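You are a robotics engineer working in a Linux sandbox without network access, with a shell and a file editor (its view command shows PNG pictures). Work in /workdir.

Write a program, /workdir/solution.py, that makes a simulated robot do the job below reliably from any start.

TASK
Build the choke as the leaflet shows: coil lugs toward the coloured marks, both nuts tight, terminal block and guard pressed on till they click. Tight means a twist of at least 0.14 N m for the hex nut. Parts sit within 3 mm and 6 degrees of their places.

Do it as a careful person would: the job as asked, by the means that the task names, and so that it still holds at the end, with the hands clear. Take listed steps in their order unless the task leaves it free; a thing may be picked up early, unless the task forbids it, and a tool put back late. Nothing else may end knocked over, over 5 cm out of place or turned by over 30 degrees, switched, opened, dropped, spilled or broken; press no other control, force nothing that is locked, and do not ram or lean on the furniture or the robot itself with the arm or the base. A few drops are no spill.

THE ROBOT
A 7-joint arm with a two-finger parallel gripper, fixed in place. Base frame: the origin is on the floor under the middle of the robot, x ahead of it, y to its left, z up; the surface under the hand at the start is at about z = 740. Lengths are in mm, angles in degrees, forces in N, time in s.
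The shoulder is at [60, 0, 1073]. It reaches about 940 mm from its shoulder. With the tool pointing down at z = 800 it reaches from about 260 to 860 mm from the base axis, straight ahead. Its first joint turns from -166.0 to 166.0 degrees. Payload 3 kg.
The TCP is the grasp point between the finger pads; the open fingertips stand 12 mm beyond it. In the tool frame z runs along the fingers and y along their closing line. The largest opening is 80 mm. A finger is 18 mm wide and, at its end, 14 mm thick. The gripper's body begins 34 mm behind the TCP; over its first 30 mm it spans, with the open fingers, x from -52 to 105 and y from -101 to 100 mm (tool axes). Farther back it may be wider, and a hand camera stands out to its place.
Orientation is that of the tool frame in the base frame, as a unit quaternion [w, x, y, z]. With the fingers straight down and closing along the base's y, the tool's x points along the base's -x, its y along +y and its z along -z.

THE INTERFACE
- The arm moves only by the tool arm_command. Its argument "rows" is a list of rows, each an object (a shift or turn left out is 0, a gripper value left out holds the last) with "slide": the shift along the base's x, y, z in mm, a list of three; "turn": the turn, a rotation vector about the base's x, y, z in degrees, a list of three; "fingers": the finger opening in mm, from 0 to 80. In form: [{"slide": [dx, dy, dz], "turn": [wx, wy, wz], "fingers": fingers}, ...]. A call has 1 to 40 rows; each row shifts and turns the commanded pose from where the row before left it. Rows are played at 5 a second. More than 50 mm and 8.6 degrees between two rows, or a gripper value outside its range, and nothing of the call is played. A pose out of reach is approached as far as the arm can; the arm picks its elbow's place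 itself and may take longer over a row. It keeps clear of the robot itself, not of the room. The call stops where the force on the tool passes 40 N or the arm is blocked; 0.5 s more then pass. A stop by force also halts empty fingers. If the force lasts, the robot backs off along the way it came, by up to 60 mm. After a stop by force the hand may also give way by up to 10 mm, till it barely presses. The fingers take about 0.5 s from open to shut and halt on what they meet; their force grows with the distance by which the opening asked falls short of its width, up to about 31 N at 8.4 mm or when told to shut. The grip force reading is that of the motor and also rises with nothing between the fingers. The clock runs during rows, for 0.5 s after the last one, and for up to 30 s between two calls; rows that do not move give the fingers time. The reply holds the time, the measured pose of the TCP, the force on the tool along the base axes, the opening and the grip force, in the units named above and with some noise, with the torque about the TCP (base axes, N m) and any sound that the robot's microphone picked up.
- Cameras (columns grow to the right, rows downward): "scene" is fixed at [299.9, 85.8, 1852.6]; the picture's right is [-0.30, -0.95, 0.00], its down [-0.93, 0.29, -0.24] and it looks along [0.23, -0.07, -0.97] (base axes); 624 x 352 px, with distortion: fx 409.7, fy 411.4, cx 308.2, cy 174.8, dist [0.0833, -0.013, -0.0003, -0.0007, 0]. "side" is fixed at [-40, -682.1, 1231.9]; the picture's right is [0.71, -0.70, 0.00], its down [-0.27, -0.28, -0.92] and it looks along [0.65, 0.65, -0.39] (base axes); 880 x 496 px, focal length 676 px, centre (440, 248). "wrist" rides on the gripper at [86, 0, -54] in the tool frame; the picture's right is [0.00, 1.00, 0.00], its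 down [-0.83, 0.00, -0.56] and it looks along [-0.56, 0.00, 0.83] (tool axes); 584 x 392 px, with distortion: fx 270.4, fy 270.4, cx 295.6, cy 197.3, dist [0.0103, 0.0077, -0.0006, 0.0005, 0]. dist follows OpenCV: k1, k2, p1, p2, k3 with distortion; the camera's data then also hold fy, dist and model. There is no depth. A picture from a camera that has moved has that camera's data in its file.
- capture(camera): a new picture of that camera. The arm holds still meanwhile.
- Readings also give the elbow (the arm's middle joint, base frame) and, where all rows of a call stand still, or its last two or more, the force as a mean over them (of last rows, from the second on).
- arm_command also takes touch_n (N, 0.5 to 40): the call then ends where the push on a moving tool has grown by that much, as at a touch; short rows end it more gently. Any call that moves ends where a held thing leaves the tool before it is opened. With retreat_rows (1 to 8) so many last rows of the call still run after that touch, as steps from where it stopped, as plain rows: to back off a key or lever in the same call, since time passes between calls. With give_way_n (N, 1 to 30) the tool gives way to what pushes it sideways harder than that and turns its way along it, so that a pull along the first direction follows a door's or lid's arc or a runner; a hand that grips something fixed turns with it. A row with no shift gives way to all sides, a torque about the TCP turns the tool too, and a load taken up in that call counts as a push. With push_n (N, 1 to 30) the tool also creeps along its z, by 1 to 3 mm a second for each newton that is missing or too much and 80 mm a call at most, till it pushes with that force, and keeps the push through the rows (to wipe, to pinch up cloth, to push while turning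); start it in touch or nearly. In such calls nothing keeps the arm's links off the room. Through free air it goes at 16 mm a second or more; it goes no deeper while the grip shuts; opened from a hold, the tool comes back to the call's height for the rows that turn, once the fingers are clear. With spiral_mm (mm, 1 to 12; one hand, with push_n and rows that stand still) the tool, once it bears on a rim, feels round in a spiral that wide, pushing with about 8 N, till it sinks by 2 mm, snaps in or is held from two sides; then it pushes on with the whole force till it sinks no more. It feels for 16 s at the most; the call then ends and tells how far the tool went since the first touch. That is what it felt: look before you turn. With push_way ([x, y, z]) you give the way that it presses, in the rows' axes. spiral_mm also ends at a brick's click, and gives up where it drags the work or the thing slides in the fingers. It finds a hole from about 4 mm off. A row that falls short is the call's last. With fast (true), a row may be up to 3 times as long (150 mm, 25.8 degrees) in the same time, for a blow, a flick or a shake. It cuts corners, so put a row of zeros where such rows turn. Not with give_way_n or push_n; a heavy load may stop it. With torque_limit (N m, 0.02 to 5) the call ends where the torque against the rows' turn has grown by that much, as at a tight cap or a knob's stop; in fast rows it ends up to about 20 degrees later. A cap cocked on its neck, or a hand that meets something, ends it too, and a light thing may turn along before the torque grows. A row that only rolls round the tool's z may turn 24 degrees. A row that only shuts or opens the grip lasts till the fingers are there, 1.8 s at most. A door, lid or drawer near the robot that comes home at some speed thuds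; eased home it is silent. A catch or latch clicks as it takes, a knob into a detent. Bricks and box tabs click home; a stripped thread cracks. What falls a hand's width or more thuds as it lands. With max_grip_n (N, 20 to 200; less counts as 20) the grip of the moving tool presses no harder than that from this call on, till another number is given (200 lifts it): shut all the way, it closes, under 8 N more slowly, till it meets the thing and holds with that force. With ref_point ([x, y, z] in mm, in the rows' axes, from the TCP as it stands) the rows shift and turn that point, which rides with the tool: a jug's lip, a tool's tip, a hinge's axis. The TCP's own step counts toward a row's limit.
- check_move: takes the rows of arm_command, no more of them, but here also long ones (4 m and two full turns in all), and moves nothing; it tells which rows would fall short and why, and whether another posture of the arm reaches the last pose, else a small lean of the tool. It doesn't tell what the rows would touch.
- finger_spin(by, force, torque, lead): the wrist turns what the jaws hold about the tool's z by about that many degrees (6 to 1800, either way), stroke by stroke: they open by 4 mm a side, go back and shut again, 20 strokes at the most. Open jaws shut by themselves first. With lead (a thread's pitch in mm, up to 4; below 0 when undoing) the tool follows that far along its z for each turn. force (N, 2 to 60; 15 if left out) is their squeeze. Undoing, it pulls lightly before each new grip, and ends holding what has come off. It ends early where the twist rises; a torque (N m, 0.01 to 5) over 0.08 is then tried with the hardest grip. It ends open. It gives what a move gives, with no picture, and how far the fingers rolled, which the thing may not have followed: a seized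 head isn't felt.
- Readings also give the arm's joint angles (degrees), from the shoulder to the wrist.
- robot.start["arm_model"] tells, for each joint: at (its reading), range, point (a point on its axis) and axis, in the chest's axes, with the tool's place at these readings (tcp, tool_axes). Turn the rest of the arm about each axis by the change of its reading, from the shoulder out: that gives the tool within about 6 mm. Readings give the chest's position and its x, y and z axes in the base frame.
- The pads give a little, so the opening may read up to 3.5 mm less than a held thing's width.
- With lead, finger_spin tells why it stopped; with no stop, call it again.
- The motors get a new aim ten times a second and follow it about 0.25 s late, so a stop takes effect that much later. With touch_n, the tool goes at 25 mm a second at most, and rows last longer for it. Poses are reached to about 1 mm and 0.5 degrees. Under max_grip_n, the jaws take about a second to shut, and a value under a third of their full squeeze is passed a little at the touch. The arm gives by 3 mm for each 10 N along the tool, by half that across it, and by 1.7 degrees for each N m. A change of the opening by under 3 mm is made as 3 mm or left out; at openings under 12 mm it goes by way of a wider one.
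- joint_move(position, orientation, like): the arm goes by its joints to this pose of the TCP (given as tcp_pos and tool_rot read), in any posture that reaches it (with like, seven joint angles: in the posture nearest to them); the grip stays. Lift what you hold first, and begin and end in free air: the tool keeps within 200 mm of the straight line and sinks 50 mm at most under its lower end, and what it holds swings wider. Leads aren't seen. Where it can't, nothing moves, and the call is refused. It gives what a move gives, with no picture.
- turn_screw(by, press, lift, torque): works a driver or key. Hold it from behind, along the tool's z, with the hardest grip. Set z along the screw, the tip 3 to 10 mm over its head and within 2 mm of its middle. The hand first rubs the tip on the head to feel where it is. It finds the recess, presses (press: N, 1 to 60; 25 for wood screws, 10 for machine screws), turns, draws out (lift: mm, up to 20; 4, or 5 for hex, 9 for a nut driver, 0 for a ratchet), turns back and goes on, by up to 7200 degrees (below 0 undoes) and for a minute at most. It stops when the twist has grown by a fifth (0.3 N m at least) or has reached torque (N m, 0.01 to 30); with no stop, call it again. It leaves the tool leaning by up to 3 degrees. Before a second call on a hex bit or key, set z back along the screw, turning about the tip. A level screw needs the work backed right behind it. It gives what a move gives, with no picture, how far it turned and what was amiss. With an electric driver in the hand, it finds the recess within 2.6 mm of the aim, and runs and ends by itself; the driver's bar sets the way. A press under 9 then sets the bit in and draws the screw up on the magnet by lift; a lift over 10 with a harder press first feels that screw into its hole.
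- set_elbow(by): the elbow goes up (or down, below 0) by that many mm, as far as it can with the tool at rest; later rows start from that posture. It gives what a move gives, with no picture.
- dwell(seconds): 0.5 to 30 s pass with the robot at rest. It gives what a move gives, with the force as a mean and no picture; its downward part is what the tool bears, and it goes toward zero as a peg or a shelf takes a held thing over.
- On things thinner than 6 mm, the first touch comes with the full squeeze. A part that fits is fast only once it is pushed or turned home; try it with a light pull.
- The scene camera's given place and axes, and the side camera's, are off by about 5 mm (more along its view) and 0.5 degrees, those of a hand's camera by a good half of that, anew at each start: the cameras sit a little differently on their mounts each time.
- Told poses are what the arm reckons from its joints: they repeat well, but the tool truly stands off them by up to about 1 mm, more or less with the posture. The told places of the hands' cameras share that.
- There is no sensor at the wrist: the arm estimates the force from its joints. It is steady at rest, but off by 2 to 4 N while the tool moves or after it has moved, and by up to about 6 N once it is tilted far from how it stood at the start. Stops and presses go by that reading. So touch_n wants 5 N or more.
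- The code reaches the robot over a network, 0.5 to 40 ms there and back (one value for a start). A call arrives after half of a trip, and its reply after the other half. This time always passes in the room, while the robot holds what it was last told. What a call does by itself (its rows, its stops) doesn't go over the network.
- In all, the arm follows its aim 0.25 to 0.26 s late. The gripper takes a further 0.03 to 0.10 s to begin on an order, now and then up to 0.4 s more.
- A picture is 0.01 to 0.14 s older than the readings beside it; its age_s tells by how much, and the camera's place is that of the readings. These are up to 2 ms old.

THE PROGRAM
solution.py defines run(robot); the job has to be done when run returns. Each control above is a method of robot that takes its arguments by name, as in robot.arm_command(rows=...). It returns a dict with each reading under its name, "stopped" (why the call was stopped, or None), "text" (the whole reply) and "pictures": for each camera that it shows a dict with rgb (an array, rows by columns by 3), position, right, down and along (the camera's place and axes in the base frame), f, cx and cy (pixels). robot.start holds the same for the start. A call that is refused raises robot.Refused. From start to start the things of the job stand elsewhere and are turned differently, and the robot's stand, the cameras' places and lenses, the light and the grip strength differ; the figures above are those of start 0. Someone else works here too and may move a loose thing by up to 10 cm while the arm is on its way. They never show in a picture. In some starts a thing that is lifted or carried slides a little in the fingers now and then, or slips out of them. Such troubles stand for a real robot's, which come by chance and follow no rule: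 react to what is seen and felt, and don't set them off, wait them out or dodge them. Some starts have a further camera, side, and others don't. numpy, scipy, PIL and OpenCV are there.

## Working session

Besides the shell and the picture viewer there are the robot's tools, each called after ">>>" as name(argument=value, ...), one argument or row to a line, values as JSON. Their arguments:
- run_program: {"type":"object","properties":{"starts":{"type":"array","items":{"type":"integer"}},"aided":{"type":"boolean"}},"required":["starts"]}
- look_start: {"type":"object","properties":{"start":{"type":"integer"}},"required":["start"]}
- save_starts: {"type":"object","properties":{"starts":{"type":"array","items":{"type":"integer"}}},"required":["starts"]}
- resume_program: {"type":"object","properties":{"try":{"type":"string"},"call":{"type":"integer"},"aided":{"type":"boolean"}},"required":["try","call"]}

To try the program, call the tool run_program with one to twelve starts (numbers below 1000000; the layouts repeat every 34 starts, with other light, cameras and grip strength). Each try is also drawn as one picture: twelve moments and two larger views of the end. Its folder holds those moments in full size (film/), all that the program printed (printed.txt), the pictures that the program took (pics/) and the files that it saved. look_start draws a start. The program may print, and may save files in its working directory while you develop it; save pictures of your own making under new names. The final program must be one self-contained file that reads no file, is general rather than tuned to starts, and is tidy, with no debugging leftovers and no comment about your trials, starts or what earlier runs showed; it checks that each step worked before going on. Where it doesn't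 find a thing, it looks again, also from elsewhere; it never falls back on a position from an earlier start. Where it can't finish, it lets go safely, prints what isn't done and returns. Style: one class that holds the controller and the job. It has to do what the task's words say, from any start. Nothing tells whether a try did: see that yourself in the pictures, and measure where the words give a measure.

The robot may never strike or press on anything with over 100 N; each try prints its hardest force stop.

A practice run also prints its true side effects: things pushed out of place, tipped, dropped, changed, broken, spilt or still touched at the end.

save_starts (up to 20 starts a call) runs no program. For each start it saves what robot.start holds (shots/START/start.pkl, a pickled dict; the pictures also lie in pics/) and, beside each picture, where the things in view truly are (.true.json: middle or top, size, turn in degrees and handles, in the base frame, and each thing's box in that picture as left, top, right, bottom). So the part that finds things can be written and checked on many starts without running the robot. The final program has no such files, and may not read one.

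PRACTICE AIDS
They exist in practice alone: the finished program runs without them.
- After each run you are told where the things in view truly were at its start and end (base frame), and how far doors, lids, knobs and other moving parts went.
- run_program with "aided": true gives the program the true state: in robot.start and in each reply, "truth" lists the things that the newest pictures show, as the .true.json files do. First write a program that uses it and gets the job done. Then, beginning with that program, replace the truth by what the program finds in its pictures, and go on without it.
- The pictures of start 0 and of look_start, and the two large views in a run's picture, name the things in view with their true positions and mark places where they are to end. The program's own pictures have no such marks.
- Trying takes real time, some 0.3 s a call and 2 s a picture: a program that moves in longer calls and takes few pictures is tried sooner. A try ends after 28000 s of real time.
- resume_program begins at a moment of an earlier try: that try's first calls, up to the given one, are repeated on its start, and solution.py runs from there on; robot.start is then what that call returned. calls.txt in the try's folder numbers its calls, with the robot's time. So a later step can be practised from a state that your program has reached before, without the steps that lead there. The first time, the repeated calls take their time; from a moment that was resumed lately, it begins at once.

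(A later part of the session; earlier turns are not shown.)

```bash
cd /workdir && sed -n 800,1172p src/f_control.py
```

```text
                raise RuntimeError(f'there is no place to set the {part.kind} down')
        self.travel(shift(z=45) @ release)
        self.move(shift(z=15) @ release, 10)
        self.move(self.above_ground(shift(z=-1.5) @ release, self.width + 8), 3, touch_n=6)
        self.let_go()
        self.move(self.aim @ shift(z=-45), 12)
        lying = pose(rotation(swing(part.pose[:3, :3] @ up, UP)) @ part.pose[:3, :3], part.pose[:3, 3])
        part.pose, part.views = lay_down(part.shape, lying, self.ground), []

    def slide(self, part, plan):
        """Slides a part over the ground, pushed from behind or dragged under the fingertips."""
        self.travel(shift(z=STANDOFF) @ plan.start, plan.opening)
        self.check_still_there(part)
        if plan.dragged:
            self.move(shift(z=16) @ plan.start, 10)
            self.move(shift(z=-5) @ plan.start, 2, touch_n=6)
        elif not self.move(plan.start, 5, touch_n=TOUCH):
            raise RuntimeError(f'the fingers met something beside the {part.kind}')
        count = len(self.line(self.aim, plan.motion(1) @ self.aim, 4, 2))
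        path = [plan.motion(k / count) @ self.aim for k in range(1, count + 1)]
        if plan.dragged:
            self.follow(path, push_n=TOUCH, push_way=(-UP).tolist())
            self.aim = self.tool
        else:
            self.follow(path, touch_n=18)
            self.move(plan.motion(-1 / count) @ self.aim)
        part.pose, part.views = plan.lying, []
        self.rise(30, 10)

    def choose(self, step):
        """The loose part that suits a step best, one that has fallen on the core first; searches where none is known."""
        for _ in range(3):
            parts = [o for o in self.loose() if o.kind == step.kind and (o.colour == step.colour or not o.views)]
            parts.sort(key=lambda o: (o.colour != step.colour, gap(o.pose, self.core.pose)))
            fallen = [o for o in parts if (np.abs(apply(inv(self.core.pose), o.pose[:3, 3])) < PLATE.high + 20)[:2].all()]
            if len(parts) > 1 and step.colour is None:
                return fallen[0] if fallen and self.setbacks < 4 else next(
                    (o for o in parts if self.plan_direct(o, step)), parts[0])
            if parts:
                return parts[0]
            self.search_bench()
        raise RuntimeError(f'no {step.kind} is to be found')

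    def fetch(self, step):
        """Takes a part for a step, held so that it can go on.  Moves it, or what is in the way, first if need be."""
        for _ in range(8):
            part = self.inspect(self.choose(step))
            for _ in range(2 if part and part.colour == step.colour else 0):
                g = self.plan_direct(part, step)
                self.note('direct', g and (g.width, g.lean, g.opening, g.cost))
                if g is None:
                    self.make_way(part, step)
                    break
                if self.take(part, g):
                    return
        raise RuntimeError(f'no {step.kind} could be taken')

    def make_way(self, part, step):
        """Moves a part to where, and turns it to how, it can be taken for its step; or moves a neighbour away."""
        (_, width, at), half = KINDS[step.kind].grips[0], KINDS[step.kind].half
        usual = shift(*at[:2], max(at[2] + PAD_MIDDLE, FINGERTIP + 2 - half[2])) @ DOWN
        seat_free = any(self.way_on(step, usual @ S @ turn('y', lean), width + 8, but=part)
                        for lean in self.leans_for(step) for S in TWO_WAYS)
        spot = part.pose if seat_free else self.core.pose @ step.seat
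        near = sorted((o for o in self.loose() if o is not part and gap(o.pose, spot) < o.shape.radius + 150),
                      key=lambda o: gap(o.pose, spot) - o.shape.high[2])
        if seat_free and self.rearrange(part, step):
            return
        for other in near:
            if self.plan_move(other) or self.plan_slide(other, None):
                other = self.inspect(other)
                if other is None or self.rearrange(other, None):
                    return
        raise RuntimeError(f'the {part.kind} lies so that the hand cannot take it')

    def rearrange(self, part, step):
        """Sets a part down on free ground, or at least slides it to where it can be taken.  Tells whether it did."""
        for _ in range(2):
            g = self.plan_move(part, step)
            self.note('move', part.kind, g and (g.width, g.lean, g.opening, g.up, polar(self.arm, g.release)))
            if g and self.take(part, g):
                self.set_down(g.release @ inv(g.G) @ self.grasp, g.up)
                return True
        plan = self.plan_slide(part, step)
        self.note('push', part.kind, plan and (plan.dragged, step_between(part.pose, plan.lying), polar(self.arm, plan.start)))
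        if plan:
            self.slide(part, plan)
        return plan is not None

    # ------------------------------------------------------------ putting on

    def line_up(self, step, hover):
        """Looks past the held part from either side at what it goes onto, and gives the part's place."""
        views = []
        for side in (-1, 1):
            for back, aside in ((45, 65) if step.kind == 'bar' else (-30, 50), (0, 50), (-30, 25), (0, 0)):
                T = shift(*hover[:2, :2] @ (back, side * aside), 0) @ hover
                if self.reaches([T])[0] > 2 and self.room(T, self.opening, carrying=True) > 9:
                    break
            self.follow(self.line(self.aim, T, 20) + [T]) if views else self.travel(T)
            views.append(self.snap())
            self.look_in_hand(views[-1])
        under = next((s for s in STEPS if s.kind == step.on), None)
        guide = self.built[under.name] if under else self.core
        spread = (10, 10, .7, .15, .15, 3) if under else (10, 10, .3, .01, .01, .01)
        found = fit(guide.shape, guide.pose, views, spread=spread, others=self.others(guide))
        if found.share < .55:
            found = max((fit(guide.shape, guide.pose @ shift(x, y), views, spread=spread, others=self.others(guide))
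                         for x in (-2.5, 0, 2.5) for y in (-4, -2, 0, 2, 4)), key=lambda f: f.proof)
        self.note('guide', untwist(inv(guide.pose) @ found.pose), found.share)
        if found.share < .25:
            self.find_core_again()
            raise RuntimeError(f'the {step.on} was not where it had been')
        return found.pose @ (shift(z=step.seat[2, 3] - under.seat[2, 3]) if under else step.seat)

    def find_core_again(self):
        """Measures the core's place anew, from higher up; what is built on it goes with it."""
        views = [self.look_at(self.core.pose[:3, 3], 330, roll, 15, but=self.core) for roll in (-50, 50)]
        known, self.things = self.things, []
        leads = self.leads('core', np.eye(4), views, self.plans(views, self.core.pose[:3, 3], 640), 2)
        self.things = known
        if leads:
            moved = max(leads, key=lambda o: o.rank).pose @ inv(self.core.pose)
            for o in [self.core, *self.built.values()]:
                o.pose = moved @ o.pose

    def put_on(self, step):
        """Brings the held part to its place on the core and lets it go there."""
        part = self.held
        to_rim = step.rim - step.seat[2, 3] + KINDS[step.kind].half[2]
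        over = max(STUD_TOP - step.rim + 18, 22)
        self.look_in_hand(self.snap())
        _, S, _ = self.way_for_held(step)
        seat = self.line_up(step, shift(z=to_rim + over) @ self.core.pose @ step.seat @ S @ self.grasp)
        self.way_for_held(step)
        seat = seat @ min(KINDS[step.kind].alike, key=lambda A: np.abs(seat @ A - part.pose)[:3, :3].sum())
        self.move(shift(z=to_rim + over) @ seat @ self.grasp)
        self.move(shift(z=to_rim + 6) @ seat @ self.grasp, 12)
        self.look_in_hand(self.snap())
        lift = self.way_for_held(step)[2]
        home = seat @ self.grasp
        self.settle(shift(z=to_rim + 2) @ home)
        self.insert(step, home, lift)
        self.let_go()
        part.pose = seat
        self.count_as_built(step, part)

    def way_for_held(self, step):
        way = self.way_on(step, self.grasp, self.width + 8)
        if way is None or pad_area(step.kind, self.grasp) < LEAST_PAD_AREA / 2:
            self.set_down()
            raise RuntimeError(f'the {step.kind} was not held so that it could go on')
        return way

    def insert(self, step, home, lift):
        """Lowers the held part till it is so much above its seat; presses those that click."""
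        home_too = lift == 0 or step.kind == 'nut'
        self.rise(home[2, 3] + lift - 2 * home_too - self.tool[2, 3], 3, touch_n=TOUCH)
        self.clicked = self.heard_click()
        self.note('insert', step.name, step_between(home, self.tool), 'lift', lift, self.reply['ft_force'])
        if self.tool[2, 3] - home[2, 3] - lift > 3 and home_too:
            self.follow([self.aim] * 3, push_n=TOUCH, spiral_mm=2.5)
            self.aim = self.tool
            self.clicked |= self.heard_click()
            self.note('spiral', step_between(home, self.tool), self.reply['text'].split('chest axes')[1][50:])
        if self.tool[2, 3] - home[2, 3] - lift > 3:
            raise RuntimeError(f'the {step.kind} caught on its way down')
        for force in (28, 36) if step.on != 'core' else ():
            if not self.clicked:
                self.rise(-16, 2, touch_n=force)
                self.clicked = self.heard_click()
                self.note('press', force, step_between(home, self.tool), self.reply['ft_force'], self.reply.get('heard'))
                self.move(shift(z=.5) @ home, 4)

    def heard_click(self):
        return any(sound in str(self.reply.get('heard')) for sound in ('snap', 'click'))

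    def check_seated(self, step):
        """Draws the hand back and looks whether the part is on its seat.  Presses it down if it stands high."""
        part = self.built[step.name]
        for attempt in range(3):
            self.follow([self.aim] + self.line(self.aim, shift(z=max(70, self.bench + STUD_TOP + 40 - self.aim[2, 3]))
                                               @ self.aim, 20), self.opening)
            self.set_fingers(80)
            views = [self.snap()]
            if attempt:
                views.append(self.look_at(part.pose[:3, 3], 200, but=self.core))
            heights = np.arange(0, step.rim - step.seat[2, 3] + 2 * KINDS[step.kind].half[2], 4)
            fits = [fit(part.shape, shift(z=h) @ part.pose, views, spread=(.3, .3, 5, 3, 3, 1), others=self.others(part))
                    for h in heights]
            found = fits[0] if fits[0].share > .55 else max(fits, key=lambda f: f.share * (f.proof > 0))
            height, tilt = found.pose[2, 3] - part.pose[2, 3], angle(found.pose[:3, 2], part.pose[:3, 2])
            self.note('seated', untwist(inv(part.pose) @ found.pose), found.share, fits[0].share)
            if found.share > .3 and height < 2.5 and tilt < 5 and (step.on == 'core' or self.clicked or attempt == 2):
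                return
            if found.share > .3 and (attempt or step.on != 'core'):
                self.press_down(step, found.pose)
        self.forget(part)
        raise RuntimeError(f'the {step.name} is not on its seat')

    def press_down(self, step, T):
        """Presses with the fingertips on top of a part that is at pose T, on its way to its seat."""
        opening = {'collar': 28, 'coil': 28}.get(step.kind, 0)
        top = apply(T, (0, 0, self.built[step.name].shape.high[2] * np.sign(T[2, 2])))
        poses = [pose((self.core.pose @ turn('z', a) @ DOWN)[:3, :3], top + FINGERTIP * UP) for a in (0, 180)]
        rest = self.others(self.built[step.name])
        for touch, spare in zip(poses, self.reaches(poses)):
            if spare > 3 and self.room(touch, opening, things=rest) > 0:
                self.travel(shift(z=60) @ touch, opening)
                self.move(shift(z=6) @ touch)
                depth = T[2, 3] - self.built[step.name].pose[2, 3] + (0 if step.on == 'core' else 14)
                self.move(shift(z=-depth - 2) @ touch, 2, touch_n=12 if step.on == 'core' else 34)
                self.clicked |= self.heard_click()
                return

    # ------------------------------------------------------------ the nuts

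    def see_nut(self, step, anew=False):
        """Measures the nut on its stud, between the open fingers.  Gives its height over its seat."""
        nut, view = self.built[step.name], self.snap()
        seat = pose(self.core.pose[:3, :3], (*nut.pose[:2, 3], self.core.pose[2, 3] + step.seat[2, 3]))
        spread = (.7, .7, 10, 1, 1, 30)
        found = fit(nut.shape, seat @ shift(z=nut.pose[2, 3] - seat[2, 3])
                    @ turn('z', heading(nut.pose[:3, 0]) - heading(seat[:3, 0])), [view], spread=spread)
        if anew or found.share < .55:
            found = max((fit(nut.shape, seat @ shift(z=h) @ turn('z', a), [view], spread=spread)
                         for h in range(0, 19, 2) for a in (0, 20, 40)), key=lambda f: f.share)
        self.note('nut', untwist(inv(self.core.pose @ step.seat) @ found.pose), found.share)
        if found.share < .35:
            if self.setbacks:
                self.forget(nut)
            raise RuntimeError('the nut is not seen on its stud')
        nut.pose = found.pose
        return found.pose[2, 3] - seat[2, 3]

    def at_nut(self, nut, roll):
        """The tool's pose round a nut on its stud, for a roll of the wrist.  It leans a little if the arm has to."""
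        upright = polar(self.arm, shift(*nut.pose[:3, 3] + 8 * UP) @ DOWN)[:3]
        poses = [from_polar(self.arm, [*upright, roll, 0, lean]) for lean in (0, 1, 2, 3, 4, -2, -4)]
        return next((T for T, spare in zip(poses, self.reaches(poses)) if spare > 1.5), poses[0])

    def roll_by(self, degrees):
        """Rolls the hand about the tool's axis; above 0 is the way that tightens."""
        count = int(abs(degrees) / 23) + 1
        return self.follow([self.aim @ turn('z', degrees * k / count) for k in range(1, count + 1)])

    def go_to_nut(self, step):
        """Brings the open fingers round a nut on its stud.  Gives its height over its seat."""
        nut = self.built[step.name]
        if gap(self.tool, nut.pose) > 22:
            T = self.at_nut(nut, np.clip(polar(self.arm, self.aim)[3], -40, 130))
            self.travel(shift(z=35) @ T, 26)
            self.move(shift(z=max(0, self.core.pose[2, 3] + STUD_TOP + 3 - T[2, 3])) @ T, 6, touch_n=TOUCH)
        self.set_fingers(26)
        return self.see_nut(step, anew=True)

    def grip_nut(self, nut):
        """Winds the wrist back and grips a nut by its flats.  Gives the degrees that the wrist can then turn."""
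        low, high = self.arm.range[6] + (14, -14)
        joint = self.reply['joint angles'][6]
        back = joint - low
        back -= (heading(self.aim[:3, 0]) + back - heading(nut.pose[:3, 0])) % 60
        self.roll_by(-back)
        self.move(self.at_nut(nut, polar(self.arm, self.aim)[3]), 3)
        if not self.grip(13.3):
            raise RuntimeError('the fingers missed the nut on its stud')
        return high - joint + back

    def release_nut(self, step, turned):
        nut = self.built[step.name]
        self.set_fingers(26)
        nut.pose = shift(z=-turned / 360 * THREAD_PITCH) @ nut.pose @ turn('z', -turned)
        return self.see_nut(step)

    def run_down(self, step):
        """Turns a nut down its thread till it is just short of the bar."""
        height = self.go_to_nut(step)
        for _ in range(18):
            if height < 1.5:
                return
            degrees = min(self.grip_nut(self.built[step.name]), (height - 1) / THREAD_PITCH * 360)
            self.roll_by(degrees)
            height = self.release_nut(step, degrees)
        raise RuntimeError('the nut does not go down its thread')

    def tighten(self, step, stride):
        """Turns a nut till it holds against the jaws and prises them apart.  Gives the greatest twist, in N m."""
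        self.go_to_nut(step)
        for _ in range(5):
            most, turned, twist_felt = self.grip_nut(self.built[step.name]), 0, 0.
            least = self.opening
            while turned + stride < most and self.opening < max(least + .9, 13.1):
                self.roll_by(stride)
                turned += stride
                least = min(least, self.opening)
                twist_felt = max(twist_felt, self.reply['wrist_torque'][2])
                self.note('  t', turned, self.opening, self.reply['wrist_torque'][2], self.reply.get('heard'))
            held_back = self.opening >= max(least + .9, 13.1)
            if self.release_nut(step, turned - 12 * held_back) < 2 and held_back:
                return twist_felt
        raise RuntimeError('the nut does not come tight')

    def fasten(self, step):
        """Runs a nut down.  With both down it tightens them in turn, as one alone would lever the bar up."""
        self.run_down(step)
        nuts = [s for s in STEPS if s.kind == 'nut' and s.name in self.built]
        if len(nuts) == 2:
            for s, stride in zip(nuts[::-1] * 2, (20, 20, 5, 5)):
                if not any(self.tighten(s, stride) > TIGHT or stride > 5 for _ in range(3)):
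                    raise RuntimeError(f'the {s.name} is not tight')
                self.rise(40)
        else:
            self.rise(40)

    # ------------------------------------------------------------ the job

    def back_off(self):
        """Draws the hand, and what it holds, clear of whatever it was at."""
        self.aim = self.aim if gap(self.aim, self.tool) < 3 else self.tool
        if not self.held and self.aim[2, 3] < self.bench + STUD_TOP + 30:
            self.set_fingers(self.opening + 8)
            self.move(self.aim @ shift(z=-30), 8)
        self.rise(max(0, self.bench + STUD_TOP + 60 - self.aim[2, 3]), 12)

    def attempt(self, name, action, times=8):
        """Tries an action till it works, backing off after each setback.  Tells whether it worked."""
        for self.setbacks in range(times):
            try:
                if self.setbacks:
                    self.back_off()
                if self.held and self.setbacks % 3 == 0:
                    self.set_down()
                action()
                return True
            except (RuntimeError, self.robot.Refused) as trouble:
                print(f'{name}: {trouble}')
                self.note('SETBACK', trouble)
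        return False

    def do(self, step):
        self.note('STEP', step.name)
        if self.held and (self.held.kind, self.held.colour) != (step.kind, step.colour):
            self.set_down()
        if not self.held and not self.search_lost():
            self.search_bench()
        if step.name not in self.built:
            if not self.held:
                self.fetch(step)
            self.put_on(step)
        if step.kind == 'nut':
            self.fasten(step)
        else:
            self.check_seated(step)
        self.done.add(step.name)

    def withdraw(self):
        """Leaves nothing in the fingers, and the hand well clear of the work."""
        self.back_off()
        self.rise(max(0, self.bench + 260 - self.aim[2, 3]))

    def to_do(self):
        return [step for step in STEPS if step.name not in self.done]

    def run(self):
        going = self.attempt('survey', self.survey, 3)
        for _ in range(2 * len(STEPS)):
            if going and self.to_do():
                going = self.attempt(self.to_do()[0].name, lambda: self.do(self.to_do()[0]))
        self.attempt('withdrawing', self.withdraw, 4)
        print('Not done: ' + ', '.join(step.name for step in self.to_do()) if self.to_do() else 'The choke is built.')

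def run(robot):
    ChokeBuilder(robot).run()
```

```bash
cd /workdir && cat src/a_geometry.py src/b_parts.py
```

```text
"""Builds the three-phase choke that the leaflet shows, guided by the wrist camera.

Lengths are in mm and angles in degrees unless a name says otherwise.  A pose is a 4x4 matrix.
"""
from functools import lru_cache
from itertools import islice
from types import SimpleNamespace

import cv2
import numpy as np
from scipy.fft import fft2, ifft2, next_fast_len
from scipy.optimize import linprog
from scipy.spatial import ConvexHull
from scipy.spatial.transform import Rotation

UP = np.array([0., 0., 1.])


# ---------------------------------------------------------------- poses

def pose(rot=None, pos=(0, 0, 0)):
    T = np.eye(4)
    if rot is not None:
        T[:3, :3] = rot
    T[:3, 3] = pos
    return T


def shift(x=0., y=0., z=0.):
    return pose(None, (x, y, z))


def turn(axis, degrees):
    i, j = {'x': (1, 2), 'y': (2, 0), 'z': (0, 1)}[axis]
    c, s = np.cos(np.radians(degrees)), np.sin(np.radians(degrees))
    T = np.eye(4)
    T[i, i], T[i, j], T[j, i], T[j, j] = c, -s, s, c
    return T


def inv(T):
    return pose(T[:3, :3].T, -T[:3, :3].T @ T[:3, 3])


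def apply(T, points):
    return np.asarray(points, float) @ T[:3, :3].T + T[:3, 3]


def rotation(vector):
    return cv2.Rodrigues(np.radians(np.asarray(vector, float)))[0]


def rotvec(R):
    return np.degrees(Rotation.from_matrix(R[:3, :3]).as_rotvec())


def twist(x):
    return pose(rotation(x[3:]), x[:3])


def untwist(T):
    return np.r_[T[:3, 3], rotvec(T)]


def step_between(A, B):
    """The shift and the turn, along the base's axes, that take pose A to pose B."""
    return np.r_[B[:3, 3] - A[:3, 3], rotvec(B[:3, :3] @ A[:3, :3].T)]


def stepped(T, step):
    return pose(rotation(step[3:]) @ T[:3, :3], T[:3, 3] + step[:3])


def unit(v):
    return v / (np.linalg.norm(v, axis=-1, keepdims=True) + 1e-12)


def angle(a, b):
    return np.degrees(np.arccos(np.clip(unit(a) @ unit(b), -1, 1)))


def swing(a, b):
    """The smallest turn that takes direction a to direction b, as a rotation vector."""
    return unit(np.cross(a, b)) * angle(a, b)


def heading(v):
    return np.degrees(np.arctan2(v[1], v[0]))


def wrap(degrees, middle=0.):
    return (degrees - middle + 180) % 360 - 180 + middle


def gap(A, B):
    return np.linalg.norm(A[:3, 3] - B[:3, 3])


def level_motion(pivot, way, degrees):
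    """A function from a share of a shift, or of a turn about an upright axis, to the pose that makes it."""
    return lambda share: shift(*pivot + share * way) @ turn('z', share * degrees) @ shift(*-pivot)


def lowest_point(corners):
    """The middle of the lowest face, edge or corner."""
    return corners[corners[:, 2] < corners[:, 2].min() + .1].mean(0)


# ---------------------------------------------------------------- shapes

def rect(x, y, w, d):
    return [(x - w / 2, y - d / 2), (x + w / 2, y - d / 2), (x + w / 2, y + d / 2), (x - w / 2, y + d / 2)]


def ngon(x, y, r, n=8, start=0.):
    return [(x + r * np.cos(a), y + r * np.sin(a)) for a in np.radians(start + np.arange(n) * 360 / n)]


def prism(corners, z0, z1):
    """The corners of an upright prism: those of its foot, then those of its top."""
    return np.array([(*p, z) for z in (z0, z1) for p in corners], float)


def taper(*levels):
    """The corners of a solid between rectangles given as (z, x0, x1, y0, y1)."""
    return np.array([(x, y, z) for z, x0, x1, y0, y1 in levels
                     for x, y in ((x0, y0), (x1, y0), (x1, y1), (x0, y1))], float)


def loop(corners, z):
    return [((*a, z), (*b, z)) for a, b in zip(corners, corners[1:] + corners[:1])]


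def cage(solid):
    """The edges of a prism or a taper."""
    n = len(solid) // 2
    return [(solid[a], solid[b]) for i in range(n)
            for a, b in ((i, (i + 1) % n), (n + i, n + (i + 1) % n), (i, n + i))]


def along_lines(lines, spacing):
    """Points spread along the lines, and the line's direction at each."""
    lines = np.array(lines, float)
    span = lines[:, 1] - lines[:, 0]
    counts = np.maximum(1, np.round(np.linalg.norm(span, axis=1) / spacing - .3)).astype(int)
    which = np.repeat(np.arange(len(lines)), counts)
    part = np.concatenate([(np.arange(n) + .75) / (n + .5) for n in counts])
    return lines[which, 0] + span[which] * part[:, None], unit(span[which])


def make_shape(solids, lines=None, posts=(), spacing=3.):
    """A body made of convex solids.  Lines and round posts (x, y, r, z0, z1) are what a camera sees of it."""
    faces = [np.unique(ConvexHull(s).equations.round(5), axis=0) for s in solids]
    most = max(map(len, faces))
    frame = [edge for s in solids for edge in cage(s)]
    corners = np.concatenate(solids)
    points, directions = along_lines(lines or frame, spacing)
    return SimpleNamespace(
        solids=solids, corners=corners, low=corners.min(0), high=corners.max(0),
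        planes=np.array([np.r_[f, np.tile(f[:1], (most - len(f), 1))] for f in faces]),
        frame=np.r_[corners, along_lines(frame, max(spacing, 4.))[0]],
        inner=np.concatenate([.3 * s.mean(0) + .7 * along_lines(cage(s), 3 * spacing)[0] for s in solids]),
        radius=np.linalg.norm(corners, axis=1).max(),
        points=points, directions=directions, posts=posts)


def outside(shape, points):
    """How far each point, given in the shape's frame, is outside it at least."""
    return (shape.planes[..., :3] @ points.T + shape.planes[..., 3:]).max(1).min(0)


def clearance(a, A, b, B, enough=30.):
    """The room between shape a at pose A and shape b at pose B; below 0 where they overlap."""
    room = enough
    if gap(A, B) < a.radius + b.radius + enough:
        for shape, points in ((b, apply(inv(B) @ A, a.frame)), (a, apply(inv(A) @ B, b.frame))):
            near = ((points > shape.low - enough) & (points < shape.high + enough)).all(1)
            if near.any():
                room = min(room, outside(shape, points[near]).min())
    return room


def hidden(shape, eye, points, grow):
    """Which points the shape, grown by some mm, hides from the eye (all in the shape's frame)."""
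    normals = shape.planes[..., :3]
    room = (grow - shape.planes[..., 3] - normals @ eye)[..., None]
    rate = normals @ (points - eye).T
    rate[np.abs(rate) < 1e-9] = 1e-9
    reach = room / rate
    enter = np.where(rate < 0, reach, 0).max(1).clip(0, None)
    leave = np.where(rate > 0, reach, 1).min(1).clip(None, 1)
    return (enter < leave).any(0)


def outline(shape, eye):
    """The points and directions of a shape's edges, with the sides of its posts as seen from the eye."""
    points, directions = [shape.points], [shape.directions]
    for x, y, r, z0, z1 in shape.posts:
        toward = eye[:2] - (x, y)
        half = np.arccos(min(r / (np.linalg.norm(toward) + 1e-9), 1))
        z = np.linspace(z0, z1, max(3, int((z1 - z0) / 3)))
        for a in np.arctan2(toward[1], toward[0]) + np.array([-half, half]):
            points.append(np.c_[np.full(len(z), x + r * np.cos(a)), np.full(len(z), y + r * np.sin(a)), z])
            directions.append(np.tile(UP, (len(z), 1)))
    return np.concatenate(points), np.concatenate(directions)


# ---------------------------------------------------------------- the parts and the hand

LIMB_X = {'yellow': -62., 'green': 0., 'red': 62.}
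STUD_X, STUD_TOP, LIMB_TOP, PIN_TOP = 105., 137., 90., 99.
THREAD_PITCH, THREAD_START = 1.25, 8.3  # a nut slides freely till it is so far over its seat
TIGHT = .18  # N m, with a reserve
BOARD_TOP = 8.


def core_shape():
    """The origin lies on the bench under the middle limb; the marks are on the side of -y."""
    solids = [prism(rect(0, 0, 250, 90), 0, 5.8), prism(rect(0, 0, 146, 24), 6, 27.5)]
    solids += [prism(rect(0, side * 13.4, 166, 2.8), 6, 24.5) for side in (-1, 1)]
    lines, posts = loop(rect(0, 0, 248.5, 88.7), 5.8), []
    for x in LIMB_X.values():
        solids.append(prism(rect(x, 0, 22, 24), 27.5, LIMB_TOP - .6))
        lines += cage(solids[-1]) + loop(rect(x, -37, 36, 14.9), 5.8)
    for side in (-1, 1):
        solids += [prism(ngon(side * STUD_X, 0, 4), 6, STUD_TOP - .3), prism(ngon(side * 62, 0, 3), 89, PIN_TOP - .6)]
        lines += loop(ngon(side * STUD_X, 0, 3.1, 10), STUD_TOP - .3) + loop(ngon(side * 62, 0, 2.9), PIN_TOP - .6)
        posts += [(side * STUD_X, 0, 3.9, 16, STUD_TOP - 4), (side * 62, 0, 3, LIMB_TOP + 1, PIN_TOP - 2)]
    return make_shape(solids, lines, posts)


def collar_shape():
    walls = [rect(side * 18.3, 0, 13.4, 52) for side in (-1, 1)] + [rect(0, side * 19.3, 50, 13.4) for side in (-1, 1)]
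    lines = cage(prism(rect(0, 0, 50, 52), -3.9, 3.9)) + cage(prism(rect(0, 0, 23, 25), -3.9, 3.9))
    return make_shape([prism(wall, -4, 4) for wall in walls], lines, spacing=2.5)


def coil_shape():
    """The lugs stand out toward -y, under the top flange."""
    flange = rect(0, 0, 48.2, 50.2)
    lugs = [rect(side * 12, -29, 7.2, 10) for side in (-1, 1)]
    solids = [prism(flange, 21.5, 23), prism(flange, -23, -21.5), prism(rect(0, 0, 45, 47), -21.5, 21.5)]
    lines = loop(flange, 23) + loop(rect(0, 0, 22.7, 24.7), 23) + loop(flange, -22)
    return make_shape(solids + [prism(lug, 17.6, 18.6) for lug in lugs],
                      lines + [edge for lug in lugs for edge in loop(lug, 18.6)], spacing=2.5)


def yoke_shape():
    body = prism(rect(0, 0, 145.6, 23.7), -10.9, 10.9)
    holes = [edge for x in (-62, 62) for z in (-11, 11) for edge in loop(ngon(x, 0, 3.6, 12), z)]
    return make_shape([body], cage(body) + holes)


def bar_shape():
    body = prism(rect(0, 0, 235.5, 23.6), -4, 4)
    pegs = [ngon(x, 0, 3, 10) for x in (-28, 28)]
    lines = cage(body) + [edge for peg in pegs for z in (4.1, 10) for edge in loop(peg, z)]
    lines += [edge for x in (-28, 28) for edge in loop(ngon(x, 0, 2.1, 10), 11)]
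    lines += [edge for x in (-STUD_X, STUD_X) for z in (-4, 4) for edge in loop(ngon(x, 0, 4.75, 16), z)]
    return make_shape([body] + [prism(peg, 4, 10) for peg in pegs], lines, [(x, 0, 3, 5, 9) for x in (-28, 28)])


def nut_shape():
    """Two of its flats face along y."""
    body = prism(ngon(0, 0, 7.5, 6), -6, 6)
    bore = ngon(0, 0, 4.2, 16)
    return make_shape([body], cage(body) + loop(bore, -6) + loop(bore, 6), spacing=1.6)


def block_shape():
    solids = [prism(rect(0, 0, 90, 32), -7, 7)] + [prism(rect(x, 0, 3, 25.8), 7, 17) for x in (-40, -13.5, 13.5, 40)]
    lines = [edge for s in solids for edge in cage(s)]
    for x in (-27, 0, 27):
        lines += loop(rect(x, 0, 12.4, 24.3), 8.4)
        solids += [prism(ngon(x, y, 4.2), 7, 12) for y in (-6, 6)]
    return make_shape(solids, lines)


def guard_shape():
    return make_shape([prism(rect(0, 0, 89.9, 33), -7.4, 7.4)])


def board_shape(length):
    return make_shape([prism(rect(0, 0, length, 270), 0, BOARD_TOP)], loop(rect(0, 0, length, 270), BOARD_TOP), spacing=8.)


def spanner_shape():
    """The spanner on its two rests."""
    shank, ring = rect(0, 0, 125, 12), ngon(73, 0, 10.5, 12)
    rests = [prism(rect(x, 0, 8, 50), 0, 16) for x in (-40, 40)]
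    solids = [prism(shank, 0, 22), prism(ring, 0, 25), prism(ngon(-77, 0, 16), 0, 24)]
    return make_shape(rests + solids, [e for rest in rests for e in cage(rest)] + loop(shank, 21)[::2] + loop(ring, 23))


def leaflet_shape():
    """The leaflet leans back, toward +y, from the line of its foot."""
    sheet = apply(turn('x', -30), prism(rect(0, 2, 420, 4), 0, 324)) + 3 * UP
    foot = prism(rect(0, 90, 420, 180), 0, 3)
    return make_shape([sheet, foot], [(sheet[a], sheet[b]) for a, b in ((0, 1), (0, 4), (1, 5))], spacing=8.)


def turns(axis, count):
    return [turn(axis, k * 360 / count) for k in range(count)]


def both_ways_up(poses):
    return poses + [T @ turn('x', 180) for T in poses]


def kind(shape, size, alike, paint, grips=(), count=1, lies=(), near=()):
    """size: of its main body; alike: the turns that leave it the same; paint: the least share of each colour on it;
    grips: (closing line, width, where); lies: the turns, other than upright, in which it can lie still;
    near: the turns about its z after which it looks nearly the same."""
    return SimpleNamespace(shape=shape, half=np.array(size) / 2, alike=alike, paint=paint, count=count, near=near,
                           lies=[np.eye(4)] + [turn(*lie) for lie in lies],
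                           grips=[(np.array(line, float), width, np.array(at, float)) for line, width, at in grips])


X, Y, Z, MIDDLE = (1, 0, 0), (0, 1, 0), (0, 0, 1), (0, 0, 0)
ONE_WAY, TWO_WAYS, FOUR_WAYS = [np.eye(4)], turns('z', 2), both_ways_up(turns('z', 2))
ON_SIDE, ON_END, UPSIDE_DOWN = ('x', 90), ('y', 90), ('x', 180)
KINDS = {
    'core': kind(core_shape(), (250, 90, 0), ONE_WAY, {}, near=(180,)),
    'long board': kind(board_shape(330), (330, 270, 0), TWO_WAYS, {'pale': .6}),
    'short board': kind(board_shape(300), (300, 270, 0), TWO_WAYS, {'pale': .6}),
    'leaflet': kind(leaflet_shape(), (420, 180, 0), ONE_WAY, {'cream': .4}),
    'spanner': kind(spanner_shape(), (172, 50, 0), ONE_WAY, {'grey': .4}, near=(180,)),
    'coil': kind(coil_shape(), (48, 50, 46), ONE_WAY, {'cream': .15},
                 [(Y, 59, (x, -4.5, 17)) for x in (-9, 9)] + [(X, 48, (0, 0, 14))],  # a finger would jam between the lugs
                 3, [ON_SIDE, ON_END, UPSIDE_DOWN, ('x', -90), ('y', -90)], (90, 180, 270)),
    'collar': kind(collar_shape(), (50, 52, 8), FOUR_WAYS, {'brown': .6}, [(Y, 52, MIDDLE), (X, 50, MIDDLE)], 6, near=(90,)),
    'bar': kind(bar_shape(), (236, 24, 8), TWO_WAYS, {'grey': .4}, [(Y, 24, MIDDLE)], lies=[ON_SIDE, UPSIDE_DOWN]),
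    'yoke': kind(yoke_shape(), (146, 24, 22), FOUR_WAYS, {'grey': .4}, [(Y, 24, MIDDLE), (Z, 22, MIDDLE)],
                 lies=[ON_SIDE, ON_END]),
    'block': kind(block_shape(), (90, 32, 14), TWO_WAYS, {'black': .25}, [(Y, 32, MIDDLE)],
                  lies=[ON_SIDE, ON_END, UPSIDE_DOWN]),
    'guard': kind(guard_shape(), (90, 33, 15), TWO_WAYS, {'brown': .6}, [(Y, 33, MIDDLE)], lies=[ON_SIDE, ON_END]),
    'nut': kind(nut_shape(), (14, 14, 12), both_ways_up(turns('z', 6)), {'grey': .3},
                [(T[:3, axis], width, MIDDLE) for axis, width in ((1, 13), (0, 15)) for T in turns('z', 6)[:3]],
                2, [ON_SIDE]),
}
PARTS = [name for name, spec in KINDS.items() if spec.grips]
FURNITURE = ['long board', 'short board', 'leaflet', 'spanner']
BENCH = make_shape([prism(rect(0, 0, 4000, 4000), -30, 0)], spacing=4000)
PLATE = make_shape(KINDS['core'].shape.solids[:1], spacing=8.)
WINDING = np.concatenate([along_lines(loop(rect(0, 0, 47.3, 49.5), z), 6)[0] for z in (-12, -4, 4)])
MARK = along_lines(loop(rect(0, -37, 26, 8), 6.8), 4)[0]
HUES = {'yellow': -80., 'green': -145., 'red': -5.}


def step(name, kind, seat, rim, on='core', colour=None):
    """seat: the part's place in the core's frame; rim: the height at which it meets what guides it there."""
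    return SimpleNamespace(name=name, kind=kind, seat=shift(*seat), rim=rim, on=on, colour=colour)


STEPS = (
    [step(f'lower collar at the {c} mark', 'collar', (x, 0, 32), LIMB_TOP) for c, x in LIMB_X.items()]
    + [step(f'{c} coil', 'coil', (x, 0, 59), LIMB_TOP, colour=c) for c, x in LIMB_X.items()]
    + [step(f'upper collar at the {c} mark', 'collar', (x, 0, 86), LIMB_TOP) for c, x in LIMB_X.items()]
    + [step('iron yoke', 'yoke', (0, 0, 101), PIN_TOP), step('clamp bar', 'bar', (0, 0, 116), STUD_TOP)]
    + [step(f'nut at the {c} end', 'nut', (x, 0, 126), STUD_TOP) for c, x in (('yellow', -STUD_X), ('red', STUD_X))]
    + [step('terminal block', 'block', (0, 0, 127), 127., on='bar'),
       step('terminal guard', 'guard', (0, 0, 141.5), 144., on='block')])

DOWN = turn('y', 180)
FINGERTIP, PAD_MIDDLE = 12., 3.
CAMERA = shift(85.4, 0, -54.4) @ turn('y', -34.27) @ turn('z', 90)
PALM = make_shape([
    taper((-34, -17, 17, -101, 100), (-62, -24, 24, -104, 102)),
    taper((-62, -24, 24, -104, 102), (-100, -31, 31, -104, 102)),
    taper((-43, -52, -24, -22, 22), (-88, -52, -24, -22, 22)),
    apply(CAMERA, prism(rect(0, 0, 26, 26), -25, 0)),
    taper((-61, 78, 90, -6, 6), (-85, 18, 30, -6, 6)),
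    taper((-100, -46, 46, -90, 50), (-160, -46, 46, -90, 50)),
    prism(ngon(0, 0, 56), -285, -160)], spacing=8.)


@lru_cache(maxsize=None)
def fingers(opening):
    pieces = (taper((FINGERTIP, -9, 9, 0, 14), (-7, -9, 9, 0, 15)),
              taper((-7, -9, 9, 6, 15), (-26, -10.5, 10.5, 17, 26.5)),
              taper((-26, -10.5, 10.5, 17, 26.5), (-34, -10.5, 10.5, 0, 26.5)))
    return make_shape([(piece + (0, opening / 2, 0)) * (1, side, 1) for piece in pieces for side in (-1, 1)])


def pad_area(kind, G):
    """How much of a finger's pad bears on a part, with the tool at pose G in the part's frame."""
    pad = [(x, 0, z) for x in np.linspace(-8, 8, 9) for z in np.linspace(-5, 11.5, 12)]
    return 2.8 * (np.abs(apply(G, pad)) <= KINDS[kind].half).all(1).sum()


def thing(kind, T, shape=None, margin=3.):
    """Something in the room.  margin: the room that the hand leaves around it; views: close pictures of it."""
    return SimpleNamespace(kind=kind, pose=T, shape=shape or KINDS[kind].shape, margin=margin, colour=None,
                           seated=False, views=[])
```

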